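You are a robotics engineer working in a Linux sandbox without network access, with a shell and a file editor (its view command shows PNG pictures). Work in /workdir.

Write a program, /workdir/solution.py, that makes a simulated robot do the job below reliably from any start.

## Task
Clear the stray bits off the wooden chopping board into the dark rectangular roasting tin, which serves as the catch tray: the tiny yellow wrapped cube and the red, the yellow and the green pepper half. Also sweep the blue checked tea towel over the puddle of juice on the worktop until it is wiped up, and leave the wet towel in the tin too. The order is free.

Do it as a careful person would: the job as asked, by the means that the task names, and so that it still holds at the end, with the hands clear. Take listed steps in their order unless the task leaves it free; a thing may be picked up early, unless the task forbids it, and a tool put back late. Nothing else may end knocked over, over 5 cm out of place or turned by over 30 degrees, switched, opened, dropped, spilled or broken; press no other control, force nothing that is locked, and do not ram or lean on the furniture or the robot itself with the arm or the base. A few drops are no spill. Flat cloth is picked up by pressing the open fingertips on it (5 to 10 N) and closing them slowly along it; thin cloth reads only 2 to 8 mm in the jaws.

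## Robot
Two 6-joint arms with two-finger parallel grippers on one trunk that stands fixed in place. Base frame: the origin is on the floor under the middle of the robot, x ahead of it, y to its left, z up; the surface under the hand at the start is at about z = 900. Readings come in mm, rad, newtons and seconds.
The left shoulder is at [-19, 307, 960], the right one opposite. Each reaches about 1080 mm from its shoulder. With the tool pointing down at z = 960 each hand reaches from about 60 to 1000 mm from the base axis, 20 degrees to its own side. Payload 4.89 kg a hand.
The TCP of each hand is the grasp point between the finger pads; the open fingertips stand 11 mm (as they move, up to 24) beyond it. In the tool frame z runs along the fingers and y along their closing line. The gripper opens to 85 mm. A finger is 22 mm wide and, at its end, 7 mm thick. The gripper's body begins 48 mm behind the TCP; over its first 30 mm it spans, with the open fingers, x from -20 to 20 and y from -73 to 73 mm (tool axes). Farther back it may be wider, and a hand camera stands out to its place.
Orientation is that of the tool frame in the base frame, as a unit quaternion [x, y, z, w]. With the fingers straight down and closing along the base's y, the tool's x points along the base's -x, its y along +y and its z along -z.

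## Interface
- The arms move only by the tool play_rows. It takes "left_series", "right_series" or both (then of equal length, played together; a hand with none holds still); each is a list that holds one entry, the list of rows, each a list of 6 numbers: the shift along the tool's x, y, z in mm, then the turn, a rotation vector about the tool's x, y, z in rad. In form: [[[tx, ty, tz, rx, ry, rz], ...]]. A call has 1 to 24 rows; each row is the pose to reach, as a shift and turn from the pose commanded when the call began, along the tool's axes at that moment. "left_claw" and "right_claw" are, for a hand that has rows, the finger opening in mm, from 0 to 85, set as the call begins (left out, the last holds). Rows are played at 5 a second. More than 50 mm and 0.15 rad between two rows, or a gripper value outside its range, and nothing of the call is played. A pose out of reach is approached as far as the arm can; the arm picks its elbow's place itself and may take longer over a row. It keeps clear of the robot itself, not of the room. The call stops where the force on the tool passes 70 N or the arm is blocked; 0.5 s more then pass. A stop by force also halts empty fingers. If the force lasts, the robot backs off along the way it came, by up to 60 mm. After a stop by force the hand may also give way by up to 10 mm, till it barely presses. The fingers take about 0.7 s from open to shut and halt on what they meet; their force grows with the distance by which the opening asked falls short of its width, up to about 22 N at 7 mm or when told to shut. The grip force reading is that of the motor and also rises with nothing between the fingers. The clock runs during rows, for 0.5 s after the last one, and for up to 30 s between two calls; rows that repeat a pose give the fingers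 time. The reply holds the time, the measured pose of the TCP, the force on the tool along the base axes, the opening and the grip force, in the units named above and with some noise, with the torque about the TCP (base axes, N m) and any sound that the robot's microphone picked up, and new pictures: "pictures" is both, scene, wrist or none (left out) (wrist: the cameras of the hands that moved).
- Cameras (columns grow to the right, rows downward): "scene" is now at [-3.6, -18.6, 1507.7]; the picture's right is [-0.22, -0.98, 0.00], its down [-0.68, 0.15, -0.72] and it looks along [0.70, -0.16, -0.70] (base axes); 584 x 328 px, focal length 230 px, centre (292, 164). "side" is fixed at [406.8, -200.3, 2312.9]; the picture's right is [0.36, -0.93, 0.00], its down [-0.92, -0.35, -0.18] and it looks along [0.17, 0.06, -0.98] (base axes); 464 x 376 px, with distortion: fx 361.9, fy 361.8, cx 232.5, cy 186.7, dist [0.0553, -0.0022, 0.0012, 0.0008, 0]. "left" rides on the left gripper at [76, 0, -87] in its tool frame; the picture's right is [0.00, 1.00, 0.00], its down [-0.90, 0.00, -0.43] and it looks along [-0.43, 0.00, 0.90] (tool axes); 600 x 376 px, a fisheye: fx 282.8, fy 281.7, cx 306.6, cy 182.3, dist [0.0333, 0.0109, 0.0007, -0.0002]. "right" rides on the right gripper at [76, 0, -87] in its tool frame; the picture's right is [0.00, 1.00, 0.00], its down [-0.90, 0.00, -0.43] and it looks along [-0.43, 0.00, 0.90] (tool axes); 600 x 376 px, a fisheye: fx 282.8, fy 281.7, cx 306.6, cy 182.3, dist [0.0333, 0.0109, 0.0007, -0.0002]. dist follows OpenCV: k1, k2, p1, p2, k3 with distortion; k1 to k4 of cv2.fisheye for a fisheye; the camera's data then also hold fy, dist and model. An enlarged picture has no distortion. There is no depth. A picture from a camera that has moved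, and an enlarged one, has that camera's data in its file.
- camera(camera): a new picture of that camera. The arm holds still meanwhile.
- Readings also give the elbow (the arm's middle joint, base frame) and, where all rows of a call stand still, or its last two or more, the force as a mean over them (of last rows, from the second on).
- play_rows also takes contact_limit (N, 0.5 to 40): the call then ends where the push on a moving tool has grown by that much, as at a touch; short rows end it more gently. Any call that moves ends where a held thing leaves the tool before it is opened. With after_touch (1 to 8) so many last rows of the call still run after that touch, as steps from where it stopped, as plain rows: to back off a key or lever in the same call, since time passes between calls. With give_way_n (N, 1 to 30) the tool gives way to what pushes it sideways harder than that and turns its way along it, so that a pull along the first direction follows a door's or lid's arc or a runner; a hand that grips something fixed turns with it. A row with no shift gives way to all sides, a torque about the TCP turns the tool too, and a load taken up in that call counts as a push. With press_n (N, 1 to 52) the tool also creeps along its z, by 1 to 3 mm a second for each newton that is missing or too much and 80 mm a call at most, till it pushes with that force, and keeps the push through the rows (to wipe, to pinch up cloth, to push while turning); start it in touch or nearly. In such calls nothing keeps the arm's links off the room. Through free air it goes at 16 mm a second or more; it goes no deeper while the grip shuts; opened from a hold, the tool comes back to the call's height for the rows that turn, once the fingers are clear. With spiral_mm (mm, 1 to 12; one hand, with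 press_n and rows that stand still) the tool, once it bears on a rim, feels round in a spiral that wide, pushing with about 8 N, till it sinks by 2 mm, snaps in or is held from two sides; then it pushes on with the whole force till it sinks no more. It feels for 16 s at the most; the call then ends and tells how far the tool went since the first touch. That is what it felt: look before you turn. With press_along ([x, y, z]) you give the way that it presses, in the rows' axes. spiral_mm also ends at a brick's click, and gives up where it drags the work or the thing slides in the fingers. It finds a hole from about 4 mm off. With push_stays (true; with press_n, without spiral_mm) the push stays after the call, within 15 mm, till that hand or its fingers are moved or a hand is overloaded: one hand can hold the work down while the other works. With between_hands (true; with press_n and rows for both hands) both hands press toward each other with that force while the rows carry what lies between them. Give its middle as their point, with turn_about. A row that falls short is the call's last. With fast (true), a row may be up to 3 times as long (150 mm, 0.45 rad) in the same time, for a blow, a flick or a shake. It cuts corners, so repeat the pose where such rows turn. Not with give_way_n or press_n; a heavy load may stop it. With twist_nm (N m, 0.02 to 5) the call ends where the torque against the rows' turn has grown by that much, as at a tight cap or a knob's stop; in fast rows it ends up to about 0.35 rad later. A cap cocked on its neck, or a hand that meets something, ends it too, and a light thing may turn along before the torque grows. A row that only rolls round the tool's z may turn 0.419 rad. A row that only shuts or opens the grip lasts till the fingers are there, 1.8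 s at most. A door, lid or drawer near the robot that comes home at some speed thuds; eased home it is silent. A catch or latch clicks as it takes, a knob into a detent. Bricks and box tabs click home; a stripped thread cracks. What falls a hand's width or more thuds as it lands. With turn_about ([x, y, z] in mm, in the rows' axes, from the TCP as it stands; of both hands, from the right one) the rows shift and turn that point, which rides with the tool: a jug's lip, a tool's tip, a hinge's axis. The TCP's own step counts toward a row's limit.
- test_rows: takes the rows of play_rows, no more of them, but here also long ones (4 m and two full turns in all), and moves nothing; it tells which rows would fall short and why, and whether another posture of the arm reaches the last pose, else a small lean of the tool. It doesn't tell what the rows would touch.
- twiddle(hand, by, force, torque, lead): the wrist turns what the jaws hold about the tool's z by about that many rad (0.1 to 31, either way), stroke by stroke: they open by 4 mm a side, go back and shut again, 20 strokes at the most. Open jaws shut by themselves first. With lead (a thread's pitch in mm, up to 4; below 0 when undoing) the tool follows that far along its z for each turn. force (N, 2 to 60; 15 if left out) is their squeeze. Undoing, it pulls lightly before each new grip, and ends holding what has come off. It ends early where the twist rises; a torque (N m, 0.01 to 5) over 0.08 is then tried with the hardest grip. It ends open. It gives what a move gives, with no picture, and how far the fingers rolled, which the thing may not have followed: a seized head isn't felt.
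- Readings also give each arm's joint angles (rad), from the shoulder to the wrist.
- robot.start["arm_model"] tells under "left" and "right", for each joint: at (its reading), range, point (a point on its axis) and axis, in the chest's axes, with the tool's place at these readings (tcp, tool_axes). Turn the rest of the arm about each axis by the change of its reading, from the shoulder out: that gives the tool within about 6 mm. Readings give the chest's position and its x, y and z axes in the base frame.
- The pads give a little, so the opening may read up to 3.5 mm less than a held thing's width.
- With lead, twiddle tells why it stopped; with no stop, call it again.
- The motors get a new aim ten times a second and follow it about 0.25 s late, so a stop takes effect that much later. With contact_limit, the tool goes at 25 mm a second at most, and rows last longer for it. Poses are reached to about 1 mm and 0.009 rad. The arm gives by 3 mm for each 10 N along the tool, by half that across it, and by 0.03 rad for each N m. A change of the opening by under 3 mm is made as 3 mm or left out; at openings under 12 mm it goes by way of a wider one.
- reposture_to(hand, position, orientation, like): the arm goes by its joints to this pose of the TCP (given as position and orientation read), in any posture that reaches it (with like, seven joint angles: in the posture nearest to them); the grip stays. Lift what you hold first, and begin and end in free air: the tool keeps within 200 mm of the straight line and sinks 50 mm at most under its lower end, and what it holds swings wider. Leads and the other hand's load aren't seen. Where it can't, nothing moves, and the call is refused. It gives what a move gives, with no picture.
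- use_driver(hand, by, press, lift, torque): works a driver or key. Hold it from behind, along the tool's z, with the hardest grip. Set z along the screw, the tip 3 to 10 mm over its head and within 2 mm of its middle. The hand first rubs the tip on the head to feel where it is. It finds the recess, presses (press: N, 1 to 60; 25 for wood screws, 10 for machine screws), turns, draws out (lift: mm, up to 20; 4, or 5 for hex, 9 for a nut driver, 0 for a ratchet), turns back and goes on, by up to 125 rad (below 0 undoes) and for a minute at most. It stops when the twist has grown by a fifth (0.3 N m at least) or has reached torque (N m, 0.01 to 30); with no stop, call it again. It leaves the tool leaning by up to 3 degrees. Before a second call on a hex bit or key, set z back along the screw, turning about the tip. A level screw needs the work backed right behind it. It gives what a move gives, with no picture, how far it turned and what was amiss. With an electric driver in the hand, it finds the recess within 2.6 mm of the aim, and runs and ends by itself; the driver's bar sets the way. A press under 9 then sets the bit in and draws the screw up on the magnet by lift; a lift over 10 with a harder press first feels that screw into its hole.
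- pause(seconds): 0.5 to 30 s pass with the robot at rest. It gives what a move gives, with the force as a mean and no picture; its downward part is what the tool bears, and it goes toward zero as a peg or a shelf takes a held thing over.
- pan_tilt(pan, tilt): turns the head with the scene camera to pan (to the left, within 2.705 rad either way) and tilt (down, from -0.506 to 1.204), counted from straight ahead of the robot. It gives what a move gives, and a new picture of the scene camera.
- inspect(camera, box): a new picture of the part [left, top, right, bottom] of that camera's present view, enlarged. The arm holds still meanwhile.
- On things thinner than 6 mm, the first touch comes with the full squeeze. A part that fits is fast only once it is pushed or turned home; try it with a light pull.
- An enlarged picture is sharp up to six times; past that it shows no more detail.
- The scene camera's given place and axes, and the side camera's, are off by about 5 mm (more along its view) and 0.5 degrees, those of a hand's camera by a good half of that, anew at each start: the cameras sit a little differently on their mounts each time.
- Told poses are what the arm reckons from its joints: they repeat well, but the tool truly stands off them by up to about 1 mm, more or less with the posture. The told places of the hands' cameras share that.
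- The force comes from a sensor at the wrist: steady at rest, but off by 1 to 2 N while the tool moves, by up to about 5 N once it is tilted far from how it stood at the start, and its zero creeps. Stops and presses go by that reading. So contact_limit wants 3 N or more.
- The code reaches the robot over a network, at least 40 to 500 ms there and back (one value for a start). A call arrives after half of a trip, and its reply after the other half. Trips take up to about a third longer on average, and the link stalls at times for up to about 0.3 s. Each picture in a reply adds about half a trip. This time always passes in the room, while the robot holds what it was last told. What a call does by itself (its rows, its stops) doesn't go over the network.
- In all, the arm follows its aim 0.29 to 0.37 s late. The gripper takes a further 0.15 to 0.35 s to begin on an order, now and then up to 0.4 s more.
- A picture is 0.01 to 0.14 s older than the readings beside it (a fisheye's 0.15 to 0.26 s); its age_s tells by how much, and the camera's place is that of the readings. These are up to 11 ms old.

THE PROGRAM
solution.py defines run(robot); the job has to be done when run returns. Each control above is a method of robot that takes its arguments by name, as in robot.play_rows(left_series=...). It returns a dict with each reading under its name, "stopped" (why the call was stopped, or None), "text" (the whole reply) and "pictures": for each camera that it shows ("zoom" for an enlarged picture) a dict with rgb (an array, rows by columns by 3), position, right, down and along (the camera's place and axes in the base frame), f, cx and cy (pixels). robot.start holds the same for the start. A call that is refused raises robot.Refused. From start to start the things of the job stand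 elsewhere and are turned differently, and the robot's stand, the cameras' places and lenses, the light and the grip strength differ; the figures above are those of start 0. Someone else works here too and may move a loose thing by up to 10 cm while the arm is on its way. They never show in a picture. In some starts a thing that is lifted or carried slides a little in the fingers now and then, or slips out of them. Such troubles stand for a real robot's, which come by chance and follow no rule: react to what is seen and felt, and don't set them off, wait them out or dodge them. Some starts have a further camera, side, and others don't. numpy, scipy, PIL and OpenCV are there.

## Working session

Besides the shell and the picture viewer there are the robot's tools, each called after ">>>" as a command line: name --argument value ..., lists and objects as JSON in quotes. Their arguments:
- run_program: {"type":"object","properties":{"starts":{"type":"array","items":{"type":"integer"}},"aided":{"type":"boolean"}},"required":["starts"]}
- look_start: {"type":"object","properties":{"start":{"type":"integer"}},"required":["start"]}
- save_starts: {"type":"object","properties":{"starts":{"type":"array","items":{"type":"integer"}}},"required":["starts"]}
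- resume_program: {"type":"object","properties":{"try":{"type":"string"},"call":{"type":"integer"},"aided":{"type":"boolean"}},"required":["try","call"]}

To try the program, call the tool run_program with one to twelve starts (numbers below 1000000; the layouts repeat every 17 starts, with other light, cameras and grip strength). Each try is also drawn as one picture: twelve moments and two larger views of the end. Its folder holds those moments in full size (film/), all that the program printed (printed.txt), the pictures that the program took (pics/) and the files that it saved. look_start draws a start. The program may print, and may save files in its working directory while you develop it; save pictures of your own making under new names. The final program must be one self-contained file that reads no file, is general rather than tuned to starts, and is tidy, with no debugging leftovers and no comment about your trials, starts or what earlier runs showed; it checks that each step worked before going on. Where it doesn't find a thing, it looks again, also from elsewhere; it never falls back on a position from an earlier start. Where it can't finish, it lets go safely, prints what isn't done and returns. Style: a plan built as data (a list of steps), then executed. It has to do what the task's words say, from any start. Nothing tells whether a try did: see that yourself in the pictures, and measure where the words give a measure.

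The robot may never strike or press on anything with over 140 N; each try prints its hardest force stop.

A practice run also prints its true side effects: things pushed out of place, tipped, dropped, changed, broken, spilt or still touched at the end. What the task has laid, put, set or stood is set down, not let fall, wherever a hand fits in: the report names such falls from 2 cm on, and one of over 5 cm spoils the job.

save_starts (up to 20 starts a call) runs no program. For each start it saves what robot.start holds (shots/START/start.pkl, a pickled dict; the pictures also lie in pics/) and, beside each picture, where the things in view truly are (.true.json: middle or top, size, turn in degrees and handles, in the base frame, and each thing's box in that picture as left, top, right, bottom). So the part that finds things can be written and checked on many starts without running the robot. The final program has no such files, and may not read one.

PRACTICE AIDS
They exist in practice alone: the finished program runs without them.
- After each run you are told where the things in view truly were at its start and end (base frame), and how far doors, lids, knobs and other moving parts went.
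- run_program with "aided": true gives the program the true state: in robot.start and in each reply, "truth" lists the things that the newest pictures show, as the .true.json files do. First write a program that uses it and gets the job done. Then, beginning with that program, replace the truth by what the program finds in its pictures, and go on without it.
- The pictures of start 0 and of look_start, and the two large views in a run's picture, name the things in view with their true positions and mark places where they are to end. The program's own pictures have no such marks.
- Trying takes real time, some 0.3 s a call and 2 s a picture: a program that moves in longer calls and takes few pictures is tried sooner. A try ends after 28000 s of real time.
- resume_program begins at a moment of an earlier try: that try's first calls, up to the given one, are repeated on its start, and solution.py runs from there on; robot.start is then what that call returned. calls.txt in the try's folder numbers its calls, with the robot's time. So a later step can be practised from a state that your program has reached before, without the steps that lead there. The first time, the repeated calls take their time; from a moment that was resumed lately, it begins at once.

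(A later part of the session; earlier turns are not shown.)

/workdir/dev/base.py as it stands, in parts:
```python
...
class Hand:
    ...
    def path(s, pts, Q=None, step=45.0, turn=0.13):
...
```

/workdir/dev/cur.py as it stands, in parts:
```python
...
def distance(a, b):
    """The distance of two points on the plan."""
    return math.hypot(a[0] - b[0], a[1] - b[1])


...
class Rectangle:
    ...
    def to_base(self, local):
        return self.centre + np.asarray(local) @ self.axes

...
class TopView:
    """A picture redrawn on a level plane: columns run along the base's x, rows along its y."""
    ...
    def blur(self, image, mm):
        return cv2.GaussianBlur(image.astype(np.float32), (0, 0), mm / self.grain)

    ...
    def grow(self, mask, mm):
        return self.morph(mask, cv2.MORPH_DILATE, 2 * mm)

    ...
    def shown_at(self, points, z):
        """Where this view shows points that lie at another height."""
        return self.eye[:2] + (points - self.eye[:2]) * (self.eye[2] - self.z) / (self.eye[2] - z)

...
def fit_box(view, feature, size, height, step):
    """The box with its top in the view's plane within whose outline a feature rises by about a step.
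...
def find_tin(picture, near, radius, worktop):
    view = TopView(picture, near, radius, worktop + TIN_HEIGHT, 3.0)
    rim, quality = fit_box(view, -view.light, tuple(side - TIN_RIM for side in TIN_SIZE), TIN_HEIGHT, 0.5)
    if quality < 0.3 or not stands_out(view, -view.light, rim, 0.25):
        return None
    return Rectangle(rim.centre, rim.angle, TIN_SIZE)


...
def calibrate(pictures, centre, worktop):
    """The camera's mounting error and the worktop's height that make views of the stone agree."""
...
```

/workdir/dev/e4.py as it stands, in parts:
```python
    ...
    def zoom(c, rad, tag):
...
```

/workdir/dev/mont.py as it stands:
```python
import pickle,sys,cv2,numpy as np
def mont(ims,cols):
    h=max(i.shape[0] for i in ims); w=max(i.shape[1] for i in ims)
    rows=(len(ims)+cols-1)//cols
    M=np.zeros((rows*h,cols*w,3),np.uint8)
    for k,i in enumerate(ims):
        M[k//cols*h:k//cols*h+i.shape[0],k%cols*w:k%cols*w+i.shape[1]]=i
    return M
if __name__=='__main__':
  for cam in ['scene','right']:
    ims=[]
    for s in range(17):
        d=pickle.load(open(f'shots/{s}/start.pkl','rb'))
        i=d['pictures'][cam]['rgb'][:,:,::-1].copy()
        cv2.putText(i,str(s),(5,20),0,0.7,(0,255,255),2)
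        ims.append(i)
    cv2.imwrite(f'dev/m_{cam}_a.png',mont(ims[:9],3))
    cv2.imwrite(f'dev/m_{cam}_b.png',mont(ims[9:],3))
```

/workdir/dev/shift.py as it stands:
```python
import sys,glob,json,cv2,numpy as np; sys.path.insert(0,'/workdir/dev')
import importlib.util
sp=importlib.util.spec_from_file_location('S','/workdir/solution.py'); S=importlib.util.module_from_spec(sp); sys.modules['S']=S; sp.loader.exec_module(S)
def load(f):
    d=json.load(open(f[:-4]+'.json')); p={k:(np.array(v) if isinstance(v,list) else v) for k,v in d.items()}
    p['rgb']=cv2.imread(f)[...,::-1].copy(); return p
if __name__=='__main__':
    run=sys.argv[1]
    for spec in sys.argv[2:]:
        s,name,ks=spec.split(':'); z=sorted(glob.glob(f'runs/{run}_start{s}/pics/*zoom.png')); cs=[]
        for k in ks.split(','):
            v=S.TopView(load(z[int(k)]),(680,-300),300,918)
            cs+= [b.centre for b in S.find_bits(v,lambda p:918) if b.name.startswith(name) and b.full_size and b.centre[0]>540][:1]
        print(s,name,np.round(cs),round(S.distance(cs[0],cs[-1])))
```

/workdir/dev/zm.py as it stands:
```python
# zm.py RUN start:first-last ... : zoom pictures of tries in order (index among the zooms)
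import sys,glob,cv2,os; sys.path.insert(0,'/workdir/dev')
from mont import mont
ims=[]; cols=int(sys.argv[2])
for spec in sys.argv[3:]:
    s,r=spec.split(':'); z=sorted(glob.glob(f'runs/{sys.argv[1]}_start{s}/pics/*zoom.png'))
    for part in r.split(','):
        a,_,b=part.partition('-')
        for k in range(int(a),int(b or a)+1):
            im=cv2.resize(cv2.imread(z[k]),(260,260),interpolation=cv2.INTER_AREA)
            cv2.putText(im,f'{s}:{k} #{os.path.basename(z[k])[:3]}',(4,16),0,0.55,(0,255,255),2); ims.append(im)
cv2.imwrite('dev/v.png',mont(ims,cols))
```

View /workdir/dev/v.png

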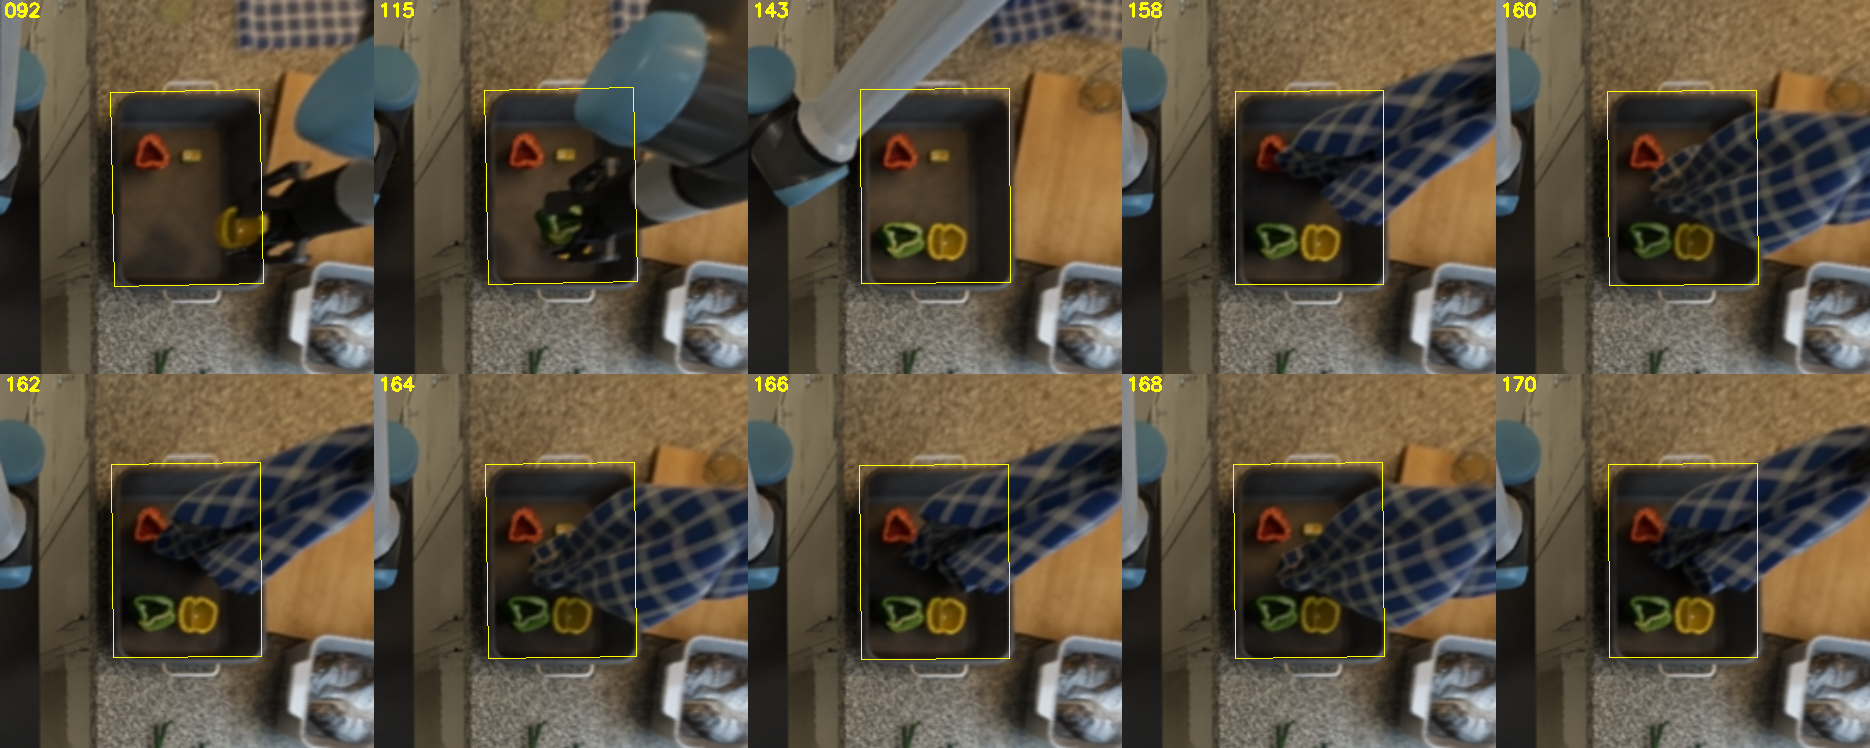

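```bash
cd /workdir && cat > dev/headjit.py <<'E'
import sys,glob,cv2,numpy as np,math; sys.path.insert(0,'/workdir/dev')
from shift import S,load
rng=np.random.default_rng(0)
r=sys.argv[1]; c=np.array(eval(sys.argv[2]),float)
for f in sorted(glob.glob(r+'/pics/*scene.png'))[-8:]:
    p=load(f); out=[]
    for k in range(8):
        v=S.TopView(p,c+rng.uniform(-4,4,2),330,965+rng.uniform(-2,2),3.0)
        rim,q=S.fit_box(v,-v.light,tuple(s-8 for s in S.TIN_SIZE),65,0.5)
        out.append('(%d,%d %d° q%.2f)'%(*np.round(rim.centre-c),round(math.degrees(rim.angle)),q))
    print(f[-13:-10],*out)
E
python dev/headjit.py runs/026_start80 390,-250; cat runs/026_start80/pics/158_scene.json; echo; cat runs/026_start80/printed.txt; ls runs/026_start80/film; nproc
```

```text
143 (-9,-7 89° q0.54) (-3,-9 95° q0.50) (-2,-10 95° q0.50) (-9,-8 89° q0.54) (-2,-9 95° q0.50) (-2,-9 95° q0.50) (-9,-8 90° q0.54) (-2,-10 95° q0.50)
158 (-10,-6 90° q0.47) (-10,-6 90° q0.49) (-9,-5 90° q0.51) (-9,-6 90° q0.50) (-10,-4 90° q0.47) (-8,-5 90° q0.50) (-9,-5 89° q0.50) (-9,-6 89° q0.48)
160 (-10,-4 89° q0.45) (-8,-6 89° q0.48) (-9,-5 89° q0.46) (-8,-6 89° q0.48) (-8,-6 89° q0.48) (-9,-6 89° q0.46) (-9,-6 89° q0.47) (-10,-6 89° q0.44)
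162 (-10,-6 89° q0.49) (-11,-7 90° q0.47) (-10,-5 90° q0.49) (-10,-4 90° q0.48) (-10,-5 89° q0.49) (-10,-5 90° q0.49) (-8,-6 89° q0.51) (-10,-7 90° q0.48)
164 (-10,-7 90° q0.44) (-8,-5 89° q0.47) (-9,-6 89° q0.47) (-10,-5 90° q0.45) (-10,-5 89° q0.46) (-8,-6 89° q0.48) (-10,-4 89° q0.44) (-8,-5 89° q0.48)
166 (-11,-5 89° q0.48) (-9,-6 89° q0.51) (-9,-6 89° q0.51) (-9,-7 90° q0.49) (-8,-6 90° q0.50) (-10,-5 90° q0.49) (-10,-6 90° q0.50) (-9,-5 89° q0.51)
168 (-8,-6 89° q0.48) (-10,-5 89° q0.45) (-8,-5 89° q0.48) (-9,-7 90° q0.45) (-10,-4 90° q0.45) (-10,-5 89° q0.46) (-10,-6 89° q0.44) (-9,-7 90° q0.44)
170 (-9,-5 89° q0.50) (-8,-6 89° q0.51) (-10,-5 90° q0.49) (-10,-4 90° q0.48) (-8,-6 90° q0.51) (-9,-6 90° q0.51) (-10,-4 89° q0.49) (-9,-6 90° q0.49)
{"position": [-22.2, -42.4, 1495.8], "right": [-0.553, -0.8332, 0.0], "down": [-0.6623, 0.4395, -0.6068], "along": [0.5056, -0.3355, -0.7949], "f": 238.9, "cx": 292.0, "cy": 164.0, "age_s": 0.017}
Could not lay the towel in the tin: the towel does not lie all in the tin
Not done: the towel in the tin
00_0s.png
01_28s.png
02_46s.png
03_75s.png
04_103s.png
05_129s.png
06_160s.png
07_201s.png
08_250s.png
09_308s.png
10_330s.png
11_365s.png
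2
```

```bash
cd /workdir && cat > dev/headjit2.py <<'E'
import sys,glob,cv2,numpy as np,math; sys.path.insert(0,'/workdir/dev')
from shift import S,load
rng=np.random.default_rng(1)
r='runs/026_start80'; c=np.array([390.,-250])
for n in ('158','160'):
    p=load(f'{r}/pics/{n}_scene.png'); out=[]
    for w in (890,894,897,900,903,906,910):
      for k in range(2):
        t=S.find_tin(p,c+rng.uniform(-12,12,2),330,w)
        out.append('w%d(%d,%d %d°)'%(w,*np.round(t.centre-c),round(math.degrees(t.angle))) if t else 'None')
    print(n,*out)
# what the hand camera made of the tin, and the hand's pose in the last pictures
for f in sorted(glob.glob(r+'/pics/*zoom.png')):
    p=load(f); 
    if S.distance(p['position'],(314,-250))<40:
        t=S.find_tin(p,c,330,900); print(f[-12:],np.round(p['position']),t and (np.round(t.centre),round(math.degrees(t.angle),1)))
E
python dev/headjit2.py; cat dev/trace.py
```

```text
158 w890(-3,-9 89°) w890(-3,-9 89°) w894(-6,-7 90°) w894(-5,-7 90°) w897(-8,-6 89°) w897(-7,-7 90°) w900(-9,-6 90°) w900(-9,-6 90°) w903(-10,-7 90°) w903(-11,-8 90°) w906(-12,-8 91°) w906(29,30 1°) w910(27,31 1°) w910(-14,12 93°)
160 w890(-3,-8 89°) w890(-3,-8 89°) w894(-6,-7 89°) w894(-5,-7 89°) w897(-7,-6 89°) w897(-7,-6 89°) w900(-9,-5 89°) w900(-10,-4 89°) w903(-11,-8 90°) w903(-10,-8 90°) w906(-12,12 92°) w906(-12,11 92°) w910(-15,13 92°) w910(-15,13 92°)
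017_zoom.png [ 306. -256. 1340.] (array([ 384., -255.]), 91.1)
049_zoom.png [ 307. -254. 1339.] (array([ 384., -255.]), 91.0)
075_zoom.png [ 308. -254. 1339.] (array([ 384., -255.]), 91.1)
098_zoom.png [ 308. -254. 1339.] (array([ 384., -255.]), 91.0)
121_zoom.png [ 308. -254. 1339.] (array([ 384., -255.]), 91.1)
126_zoom.png [ 309. -255. 1340.] (array([ 384., -255.]), 91.0)
156_zoom.png [ 308. -254. 1309.] None


# ---- dev tracing (not part of the final program)
import functools, time as _time
_LOG = open("trace.txt", "w", buffering=1)
def _fmt(x):
    if isinstance(x, Rectangle): return f"Rect({x.centre.round().tolist()}, {math.degrees(x.angle):.0f})"
    if isinstance(x, Grasp): return f"Grasp({x.centre.round(1).tolist()}, yaw {math.degrees(x.yaw):.0f}, lean {x.lean}, w {x.width:.1f}, z {x.z:.1f}, cost {x.cost:.0f})"
    if isinstance(x, Bit): return f"{x.name}@{x.centre.round().tolist()} a{cv2.contourArea(x.outline.astype(np.float32)):.0f}"
    if isinstance(x, Patch): return f"Patch({x.centre.round().tolist()}, a{x.view.area(x.mask):.0f})"
    if isinstance(x, TopView): return "view"
    if isinstance(x, np.ndarray): return str(x.round(4 if abs(x).max() < 10 else 0).tolist())
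    if isinstance(x, (list, tuple)): return "[" + ", ".join(map(_fmt, x)) + "]"
    if isinstance(x, dict): return "pic" if "rgb" in x else "{" + ", ".join(f"{k}: {_fmt(v)}" for k, v in x.items()) + "}"
    if isinstance(x, float): return f"{x:.2f}"
    return str(x)
def _spy(f, name):
    @functools.wraps(f)
    def g(*a, **k):
        t0 = _time.process_time()
        r = f(*a, **k)
        print(f"   # {name} -> {_fmt(r)}", f"({_time.process_time()-t0:.1f}s)" if _time.process_time()-t0 > 1 else "", file=_LOG)
        return r
    return g
for _n in "find_tin find_board find_towel find_puddle find_bits plan_grasp calibrate juice_left".split():
    globals()[_n] = _spy(globals()[_n], _n)
for _n in "choose_pinch towel_still_lies towel_is_in_tin pick set_down".split():
    setattr(Job, _n, _spy(getattr(Job, _n), _n))
class _Robot:
    def __init__(self, robot): self._r, self._n = robot, 0
    def __getattr__(self, name):
        f = getattr(self._r, name)
        if name in ("start", "Refused"): return f
        def g(**k):
            r = f(**k); self._n += 1
            if name == "play_rows":
                s = "right" if "right_series" in k else "left"
                x, y, _ = Rotation.from_quat(r[s + "_orientation"]).apply([0, 1, 0])
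                o = {a.split("_")[-1 if "claw" in a else 0]: round(b, 1) for a, b in k.items() if "series" not in a}
                extra = [l for l in r["text"].splitlines() if not l.startswith(("t:", "left", "right", "chest", "head", "stopped"))]
                print(self._n, "t", r["t"], r[s + "_position"], "yaw", round(math.degrees(math.atan2(-x, y))), "q1", r[s + "_joint angles"][0], "F", r[s + "_contact_force"], "op", r[s + "_opening"], "g", r[s + "_grasp_force"], o or "", (r["stopped"] or "").replace("the force on the tool changed by as much as was asked", "TOUCH").split("; the commanded")[0], " | ".join(extra)[:200], file=_LOG)
            else:
                print(self._n, name, k, file=_LOG)
            return r
        return g
def _step(action, title):
    import traceback
    print("==", title, file=_LOG)
    try: action()
    except Exception:
        traceback.print_exc(file=_LOG); raise
_make_plan = make_plan
def make_plan(job):
    plan = _make_plan(job)
    for st in plan:
        st.action = functools.partial(_step, st.action, st.title)
    return plan
_run = run
def run(robot):
    _run(_Robot(robot))

import pickle as _pk, os as _os
_cnt = [0]
_seen = Arm.seen_by_hand
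def _save(self, picture):
    p = _seen(self, picture); _cnt[0] += 1
    _pk.dump({**p, "hand": (p["hand"][0], p["hand"][1].as_quat(), p["hand"][2])}, open(f"pk_{_cnt[0]:03d}.pkl", "wb"))
    print(f"   (pk {_cnt[0]})", file=_LOG)
    return p
Arm.seen_by_hand = _save
```

```bash
cd /workdir && cat > dev/calchk.py <<'E'
import sys,glob,cv2,numpy as np,math; sys.path.insert(0,'/workdir/dev')
from shift import S,load
from scipy.spatial.transform import Rotation
def withhand(f,start):
    p=load(f)
    # the tool's pose from the camera's
    A=np.array([p[a] for a in S.CAMERA_AXES]); s=load(start); B=np.array([s[a] for a in S.CAMERA_AXES])
    R0=Rotation.from_quat([0,1,0,0]); R=Rotation.from_matrix(A.T@B)*R0
    return {**p,'hand':(p['position']-R.apply([76,0,-87]),R,85.0)}
if __name__=='__main__':
  for r in sorted(glob.glob('runs/02[56]_start*'),key=lambda r:int(r.split('start')[1])):
    z=sorted(glob.glob(r+'/pics/*zoom.png'))[:4]
    P=[withhand(f,r+'/pics/000_right.png') for f in z]
    tcp,R,_=P[0]['hand']; d=R.apply([0,0,1]); c=(tcp+d*230)[:2]
    res=S.calibrate(P,c,900.0)
    print(r[-7:],np.round(c),res and (np.round(res[0][:3],1),np.round(np.degrees(res[0][3:]),2),round(res[1],1)),flush=True)
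E
python dev/calchk.py
```

```text
start68 [ 411. -653.] (array([-0.3,  0.4, -0.3]), array([-0.05,  0.03,  0.01]), np.float64(900.9))
start69 [ 414. -649.] (array([-0.7, -1.9, -0.1]), array([ 0.02, -0.06, -0.15]), np.float64(901.1))
start70 [ 405. -603.] (array([-0.7,  4.9,  1.4]), array([-0.05,  0.01,  0.06]), np.float64(901.2))
start71 [ 411. -652.] (array([-0.3,  1.1, -0.5]), array([0.2 , 0.23, 0.07]), np.float64(900.3))
start72 [ 416. -658.] (array([ 1.4, -2.7,  0.5]), array([0.15, 0.04, 1.35]), np.float64(899.9))
start73 [ 412. -651.] (array([-0.6, -0.5, -1. ]), array([-0.04,  0.01,  0.02]), np.float64(901.8))
start74 [ 409. -646.] (array([-1.2,  0.8, -3.8]), array([ 0.07, -0.06, -0.01]), np.float64(900.9))
start75 [ 409. -652.] (array([ 1.7, -1. ,  0.8]), array([-0.22, -0.02,  0.08]), np.float64(900.7))
start76 [ 453. -746.] (array([-0.7,  3.4, -0.8]), array([ 0.01, -0.11, -0.04]), np.float64(901.4))
start77 [ 408. -654.] (array([-0.8, -0.4,  1. ]), array([-0.04,  0.19,  0.23]), np.float64(899.9))
start78 [ 412. -599.] (array([-0.2, -0.8, -1.1]), array([ 0.18, -0.04,  0.  ]), np.float64(901.5))
start79 [ 405. -651.] (array([ 0.5,  1.6, -0.2]), array([-0.11, -0.09, -0.06]), np.float64(901.8))
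start80 [ 410. -649.] (array([ 0.8, -0.8, -1.7]), array([-0.18,  0.01, -0.04]), np.float64(901.5))
start81 [ 460. -749.] (array([ 0.8,  0.8, -0.1]), array([-0.05, -0.16, -0.67]), np.float64(899.8))
start82 [ 408. -647.] (array([ 2. ,  1.2, -0.8]), array([-0.06, -0.17, -0.16]), np.float64(900.2))
start83 [ 412. -655.] (array([ 0.2, -1.5,  0.5]), array([0.1 , 0.28, 0.04]), np.float64(900.1))
start84 [ 458. -645.] (array([-1.3, -0.5,  0.2]), array([-0.17, -0.38, -0.14]), np.float64(900.4))
start85 [ 410. -652.] (array([0. , 1.1, 4. ]), array([0.05, 0.08, 0.01]), np.float64(900.9))
start86 [ 411. -653.] (array([ 3.2,  0.6, -1.2]), array([ 0.  , -0.09, -0.08]), np.float64(900.9))
start87 [ 405. -600.] (array([-0.6,  1.5,  3.9]), array([-0.14, -0.14, -0.04]), np.float64(900.0))
start88 [ 407. -652.] (array([0.8, 3.2, 1.4]), array([-0.02,  0.09,  0.  ]), np.float64(900.2))
start89 [ 409. -656.] (array([ 4.2, -1.6,  5. ]), array([-0.08,  0.08,  0.11]), np.float64(901.0))
start90 [ 411. -650.] (array([ 2.1,  0.1, -0.9]), array([ 0.03,  0.07, -0.25]), np.float64(900.8))
start91 [ 410. -645.] (array([-1.9,  0.4, -2.9]), array([-0.05, -0.11,  0.09]), np.float64(901.8))
```

```bash
cd /workdir && cat > dev/headtest.py <<'E'
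import sys,glob,cv2,numpy as np,math,pickle; sys.path.insert(0,'/workdir/dev')
from shift import S,load
from scipy import optimize
from multiprocessing import Pool
cv2.setNumThreads(1)
TRUE={0:(390,-250,90),2:(390,-200,90),8:(436,-349,90),10:(369,-293,91),11:(374,-229,94),13:(413,-293,87),16:(436,-250,90)}
def fit(view,feature,size,height,step,taper):
    rise = np.dstack(np.gradient(view.blur(feature, 3))[::-1]) * 8 / (view.grain * step)
    rise /= np.sqrt(1 + (rise ** 2).sum(axis=2, keepdims=True))
    rise[view.grow(~view.valid, 8)] = 0
    edges = [(np.roll([side * size[axis] / 2, along], axis), np.roll([-side, 0.0], axis))
             for axis in (0, 1) for side in (-1, 1)
             for along in np.arange(20 - size[1 - axis] / 2, size[1 - axis] / 2 - 19, 4)]
    places, normals = (np.array(part) for part in zip(*edges))
    middle = view.xy.mean(axis=(0, 1))
    def silhouette(box):
        top, inward = box.to_base(places), normals @ box.axes
        foot = view.shown_at(top+taper*inward, view.z - height)
        return np.where(((foot - top) * inward).sum(axis=1, keepdims=True) < 0, foot, top), inward
    def best_place(angle):
        points, inward = silhouette(S.Rectangle(middle, angle, size))
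        cells = np.round((points - middle) / view.grain).astype(int)
        half = np.abs(cells).max()
        kernel = np.zeros((2 * half + 1, 2 * half + 1, 2), np.float32)
        np.add.at(kernel, (cells[:, 1] + half, cells[:, 0] + half), inward)
        score = sum(cv2.filter2D(rise[..., k], -1, kernel[..., k], borderType=cv2.BORDER_CONSTANT) for k in (0, 1))
        return score.max()/len(points), *view.xy.reshape(-1, 2)[score.argmax()], angle
    return [best_place(a) for a in np.radians(np.arange(0,180,3))]
def one(a):
    f,taper=a; s=int(f.split('start')[1].split('/')[0]); t=TRUE.get(s%17,TRUE[0])
    v=S.TopView(load(f),np.array(t[:2])+np.random.default_rng(hash(f)%1000).uniform(-3,3,2),330,966,3.0)
    c=fit(v,-v.light,(342,262),65,0.5,taper)
    right=max(x for x in c if abs(math.degrees(x[3])-t[2])<10); wrong=max(x for x in c if abs(math.degrees(x[3])-t[2])>=10)
    return f,right[0],wrong[0],right[1]-t[0],right[2]-t[1],math.degrees(right[3])-t[2]
if __name__=='__main__':
    fs=[f for r in sorted(glob.glob('runs/02[56]_start*')) for f in sorted(glob.glob(r+'/pics/*scene.png'))[2:]]
    print(len(fs))
    with Pool(2) as P:
        for taper in (0,12,18,24):
            R=P.map(one,[(f,taper) for f in fs]); A=np.array([r[1:] for r in R]); m=A[:,0]-A[:,1]
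            print('taper',taper,'score',np.percentile(A[:,0],[0,10,50]).round(2),'margin',np.percentile(m,[0,2,10,50]).round(3),'bias',A[:,2:].mean(0).round(1),'sd',A[:,2:].std(0).round(1))
            print('    ',[(R[i][0][9:16]+':'+R[i][0][-13:-10],round(float(m[i]),3)) for i in np.argsort(m)[:6]],flush=True)
E
time python dev/headtest.py
```

```text
175
taper 0 score [0.4  0.49 0.58] margin [0.015 0.058 0.105 0.203] bias [-6.1 -6.1 -0. ] sd [6.2 5.9 0.9]
     [('start79:158', 0.015), ('start80:162', 0.043), ('start80:158', 0.05), ('start80:166', 0.052), ('start81:094', 0.064), ('start75:159', 0.073)]
taper 12 score [0.4  0.47 0.53] margin [0.001 0.056 0.101 0.177] bias [-10.3  -4.2  -0.2] sd [7.2 5.  0.8]
     [('start71:176', 0.001), ('start76:093', 0.03), ('start68:116', 0.051), ('start76:116', 0.055), ('start71:133', 0.058), ('start71:111', 0.069)]
taper 18 score [0.38 0.44 0.5 ] margin [-0.     0.031  0.089  0.159] bias [-13.7  -4.1  -0.1] sd [8.  5.1 0.7]
     [('start71:176', -0.0), ('start83:156', 0.013), ('start68:069', 0.014), ('start71:133', 0.029), ('start83:128', 0.032), ('start83:082', 0.033)]
taper 24 score [0.34 0.4  0.47] margin [-0.028 -0.002  0.046  0.13 ] bias [-18.7  -4.2  -0.1] sd [11.3  5.1  0.7]
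     [('start68:069', -0.028), ('start83:156', -0.011), ('start71:176', -0.005), ('start83:082', -0.004), ('start71:161', 0.001), ('start85:071', 0.001)]
real	3m9.281s
user	6m9.174s
sys	0m1.685s
```

```bash
cd /workdir
cat dev/p1_vision.py dev/p2_job.py dev/trace.py > solution.py
```

```text
(no output)
```

>>> run_program --starts '[80]'

```text
start 80: the program ran to its end; ended at 340 s after 139 calls; force stops 0; side effects: none; picture: runs/027_start80/film.png
truly, at the start (base frame, mm): green pepper half middle [767.0, -295.0, 936.0], turned -148.0 degrees; roasting tin middle [390.0, -250.0, 932.0], turned -90.0 degrees; red pepper half middle [614.0, -265.0, 934.0], turned -90.0 degrees; yellow pepper half middle [703.0, -186.0, 933.0], turned -88.0 degrees; stock cube middle [669.0, -339.0, 923.0], turned -27.0 degrees; tea towel middle [690.0, -682.0, 903.0], its own corners [[853.0, -802.0, 901.0], [851.0, -797.0, 903.0], [844.0, -798.0, 904.0], [840.0, -797.0, 906.0]], 26% lying open; spring onion middle [380.0, 148.0, 904.0], turned -90.0 degrees; spring onion middle [452.0, 197.0, 904.0], turned -90.0 degrees; oil bowl middle [717.0, -444.0, 937.0], turned -90.0 degrees; spring onion middle [425.0, 264.0, 905.0], turned -90.0 degrees; chopping board middle [698.0, -300.0, 909.0], turned -78.0 degrees
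truly, at the end (base frame, mm): green pepper half middle [340.0, -168.0, 922.0], turned -171.0 degrees; roasting tin middle [390.0, -250.0, 932.0], turned -90.0 degrees; red pepper half middle [338.0, -336.0, 920.0], turned -114.0 degrees; yellow pepper half middle [428.0, -168.0, 919.0], turned -87.0 degrees; stock cube middle [429.0, -344.0, 909.0], turned 3.0 degrees; tea towel middle [396.0, -262.0, 935.0], its own corners [[504.0, -286.0, 905.0], [377.0, -208.0, 905.0], [427.0, -225.0, 911.0], [445.0, -199.0, 905.0]], 11% lying open; spring onion middle [425.0, 264.0, 905.0], turned -90.0 degrees; teaspoon middle [410.0, 450.0, 907.0], turned -82.0 degrees; spring onion middle [452.0, 197.0, 904.0], turned -90.0 degrees; spring onion middle [380.0, 148.0, 904.0], turned -90.0 degrees; pastry brush middle [490.0, 470.0, 906.0], turned -75.0 degrees
truly, parts that move: kitchen scale tare button slides from 0 (shut) to 2 (open) mm: -0 at the start, -0 to -0 on the way, -0 at the end; right middle cupboard door turns from 0 (shut) to 108 (open) degrees: 0 at the start, 0 to 0 on the way, 0 at the end; top pan unit pan drawer slides from 0 (shut) to 475 (open) mm: 0 at the start, 0 to 0 on the way, 0 at the end
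The job is done.
```

```bash
cd /workdir && grep -n "calibrate\|find_tin\|camera {\|^==" runs/027_start80/trace.txt | cut -c1-200; cmp runs/027_start80/pics/019_scene.png runs/026_start80/pics/019_scene.png; cat runs/027_start80/pics/017_zoom.json runs/026_start80/pics/017_zoom.json
```

```text
1:== move the left hand aside
3:== find the things
5:3 camera {'camera': 'right'}
7:   # find_tin -> Rect([383.0, -256.0], 89) 
11:== calibrate the hand camera
24:   # calibrate -> [[0.515, -0.7215, -1.7235, -0.0028, 0.0006, -0.0006], 900.76] 
26:== measure the tin
30:   # find_tin -> Rect([384.0, -254.0], 91) 
32:15 camera {'camera': 'scene'}
33:   # find_tin -> Rect([378.0, -255.0], 89) 
34:== find the bits on the board
45:== put the yellow cube in the tin
67:34 camera {'camera': 'scene'}
68:   # find_tin -> Rect([379.0, -255.0], 89) 
76:   # find_tin -> Rect([384.0, -254.0], 91) 
78:== put the red pepper half in the tin
100:54 camera {'camera': 'scene'}
101:   # find_tin -> Rect([378.0, -255.0], 88) 
109:   # find_tin -> Rect([384.0, -254.0], 91) 
111:== put the yellow pepper half in the tin
132:73 camera {'camera': 'scene'}
133:   # find_tin -> Rect([378.0, -255.0], 89) 
141:   # find_tin -> Rect([384.0, -254.0], 91) 
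143:== put the green pepper half in the tin
164:92 camera {'camera': 'scene'}
165:   # find_tin -> Rect([379.0, -256.0], 89) 
173:   # find_tin -> Rect([384.0, -254.0], 91) 
175:== see that the board is clear
181:== see that all the bits lie in the tin
185:   # find_tin -> Rect([384.0, -254.0], 91) 
187:== wipe up the puddle
198:107 camera {'camera': 'right'}
209:116 camera {'camera': 'scene'}
210:   # find_tin -> Rect([388.0, -259.0], 95) 
224:== lay the towel in the tin
226:129 camera {'camera': 'scene'}
227:   # find_tin -> Rect([380.0, -259.0], 90) 
236:   # find_tin -> Rect([384.0, -255.0], 91) 
239:== see that the worktop is dry
244:== withdraw the hand
runs/027_start80/pics/019_scene.png runs/026_start80/pics/019_scene.png differ: byte 44, line 3
{"position": [306.6, -256.4, 1337.7], "right": [-0.0017, 1.0, 0.0036], "down": [0.901, -0.0, 0.4337], "along": [0.4337, 0.0039, -0.901], "f": 430.6, "cx": 302.4, "cy": 426.0, "age_s": 0.181}{"position": [305.9, -255.9, 1340.2], "right": [-0.0034, 1.0, 0.0009], "down": [0.904, 0.0027, 0.4273], "along": [0.4273, 0.0022, -0.9041], "f": 433.9, "cx": 302.4, "cy": 425.1, "age_s": 0.211}
```

```bash
cd /workdir && cp dev/solution_v025.py solution.py && cat > dev/headjit3.py <<'E'
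import sys,glob,cv2,numpy as np,math; sys.path.insert(0,'/workdir/dev')
from shift import S,load
r='runs/026_start80'; c=np.array([390.,-250])
for n in ('158','160','162','164','166','168','170'):
    p=load(f'{r}/pics/{n}_scene.png'); out=[]
    for w in (903.2,904):
      for near in ((384,-254),(384,-255),(385,-254.5),(383,-253.5)):
        t=S.find_tin(p,np.array(near,float),330,w)
        out.append('(%d,%d %d°)'%(*np.round(t.centre-c),round(math.degrees(t.angle))) if t else 'None')
    print(n,*out,flush=True)
E
python dev/headjit3.py
python - <<'E'
import glob,json
for r in sorted(glob.glob('/workdir/runs/02[56]_start*'),key=lambda r:int(r.split('start')[1])):
    z=sorted(glob.glob(r+'/pics/*zoom.json'))
    print(r[-2:],round(json.load(open(z[4]))['position'][2]-437,1),end='; ')
E
```

```text
158 (-10,-9 91°) (-10,-9 92°) (-10,-9 91°) (-10,-9 91°) (-11,-9 91°) (-11,-9 91°) (-11,-10 91°) (-11,-9 90°)
160 (-8,9 93°) (-10,11 92°) (-8,8 94°) (-11,-5 90°) (-11,9 91°) (-11,11 92°) (-11,11 92°) (-11,9 91°)
162 (30,29 1°) (30,29 1°) (30,29 1°) (30,29 1°) (30,29 1°) (30,30 0°) (-11,-9 91°) (-11,-9 90°)
164 (-8,9 94°) (-8,9 93°) (-8,8 94°) (-10,-9 91°) (-8,9 94°) (-8,9 94°) (-8,9 94°) (-9,9 94°)
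166 (30,28 0°) (30,28 1°) (30,28 1°) (31,28 0°) (30,28 0°) (30,29 1°) (30,29 1°) (29,28 0°)
168 (-8,9 94°) (-9,10 93°) (-8,9 94°) (-10,9 91°) (-9,9 94°) (-10,10 93°) (-11,11 92°) (-10,10 93°)
170 (-11,-9 90°) (-10,-9 92°) (-10,-9 91°) (-11,-8 90°) (-11,-9 91°) (-10,-9 92°) (-11,-9 91°) (-11,-9 90°)
68 902.3; 69 900.3; 70 901.6; 71 902.1; 72 899.2; 73 905.0; 74 900.5; 75 900.2; 76 901.6; 77 900.0; 78 901.1; 79 902.1; 80 903.2; 81 901.7; 82 900.3; 83 902.8; 84 901.9; 85 903.7; 86 901.3; 87 901.1; 88 899.9; 89 900.1; 90 900.2; 91 901.2; 
```

```bash
cd /workdir
python - <<'E'
import glob,json
for s,run in ((73,'025'),(85,'026'),(83,'026'),(68,'025'),(72,'025')):
    z=sorted(glob.glob(f'/workdir/runs/{run}_start{s}/pics/*zoom.json'))
    print(s,[round(json.load(open(f))['position'][2]-437,1) for f in z[4:] if json.load(open(f))['position'][2]>1325])
E
cat > dev/calsens.py <<'E'
import sys,glob,numpy as np; sys.path.insert(0,'/workdir/dev')
from calchk import *
rng=np.random.default_rng(0)
for r in ('025_start73','026_start85','026_start80','026_start83','025_start72'):
    r='runs/'+r; z=sorted(glob.glob(r+'/pics/*zoom.png'))[:4]
    P=[withhand(f,r+'/pics/000_right.png') for f in z]
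    tcp,R,_=P[0]['hand']; c=(tcp+R.apply([0,0,1])*230)[:2]
    out=[]
    for k in range(5):
        res=S.calibrate(P,c+rng.uniform(-6,6,2),900.0); out.append(round(res[1],1))
    print(r,out,[np.round(p['position']).tolist() for p in P],flush=True)
E
python dev/calsens.py; python dev/zm.py 026 6 83:5-10 85:15-20 91:9-14
```

```text
73 [905.0, 902.9, 903.2, 901.8, 902.0, 902.0, 902.1, 902.2, 903.0, 902.3, 901.1, 903.5, 901.9]
85 [903.7, 900.7, 901.1, 901.1, 900.9, 901.8, 901.9, 901.9, 901.3, 900.9, 901.2, 901.8, 901.6, 901.4]
83 [902.8, 901.6, 901.1, 901.3, 900.3, 900.5, 900.8, 900.5, 901.1, 898.9, 900.3, 899.4, 900.5, 889.1, 900.5]
68 [902.3, 901.5, 901.2, 901.2, 901.9, 901.4, 901.5, 901.9, 902.1, 902.4, 901.9, 900.1, 900.8]
72 [899.2, 900.9, 899.8, 900.3, 900.4, 900.2, 901.4, 900.3, 899.8, 900.2, 899.4, 901.5, 899.7]
runs/025_start73 [np.float64(901.8), np.float64(901.8), np.float64(901.8), np.float64(901.8), np.float64(901.8)] [[354.0, -632.0, 1240.0], [393.0, -565.0, 1204.0], [438.0, -651.0, 1216.0], [409.0, -715.0, 1271.0]]
runs/026_start85 [np.float64(900.9), np.float64(900.9), np.float64(900.9), np.float64(900.9), np.float64(900.9)] [[351.0, -635.0, 1239.0], [393.0, -569.0, 1206.0], [437.0, -652.0, 1217.0], [408.0, -720.0, 1269.0]]
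runs/026_start80 [np.float64(901.5), np.float64(901.5), np.float64(901.5), np.float64(901.4), np.float64(901.5)] [[353.0, -632.0, 1241.0], [394.0, -564.0, 1205.0], [438.0, -649.0, 1216.0], [410.0, -716.0, 1269.0]]
runs/026_start83 [np.float64(900.1), np.float64(900.1), np.float64(900.1), np.float64(900.1), np.float64(900.2)] [[350.0, -645.0, 1240.0], [391.0, -577.0, 1206.0], [441.0, -654.0, 1216.0], [408.0, -732.0, 1267.0]]
runs/025_start72 [np.float64(899.9), np.float64(899.9), np.float64(899.9), np.float64(899.9), np.float64(899.9)] [[347.0, -651.0, 1239.0], [388.0, -582.0, 1206.0], [442.0, -658.0, 1216.0], [404.0, -738.0, 1266.0]]
```

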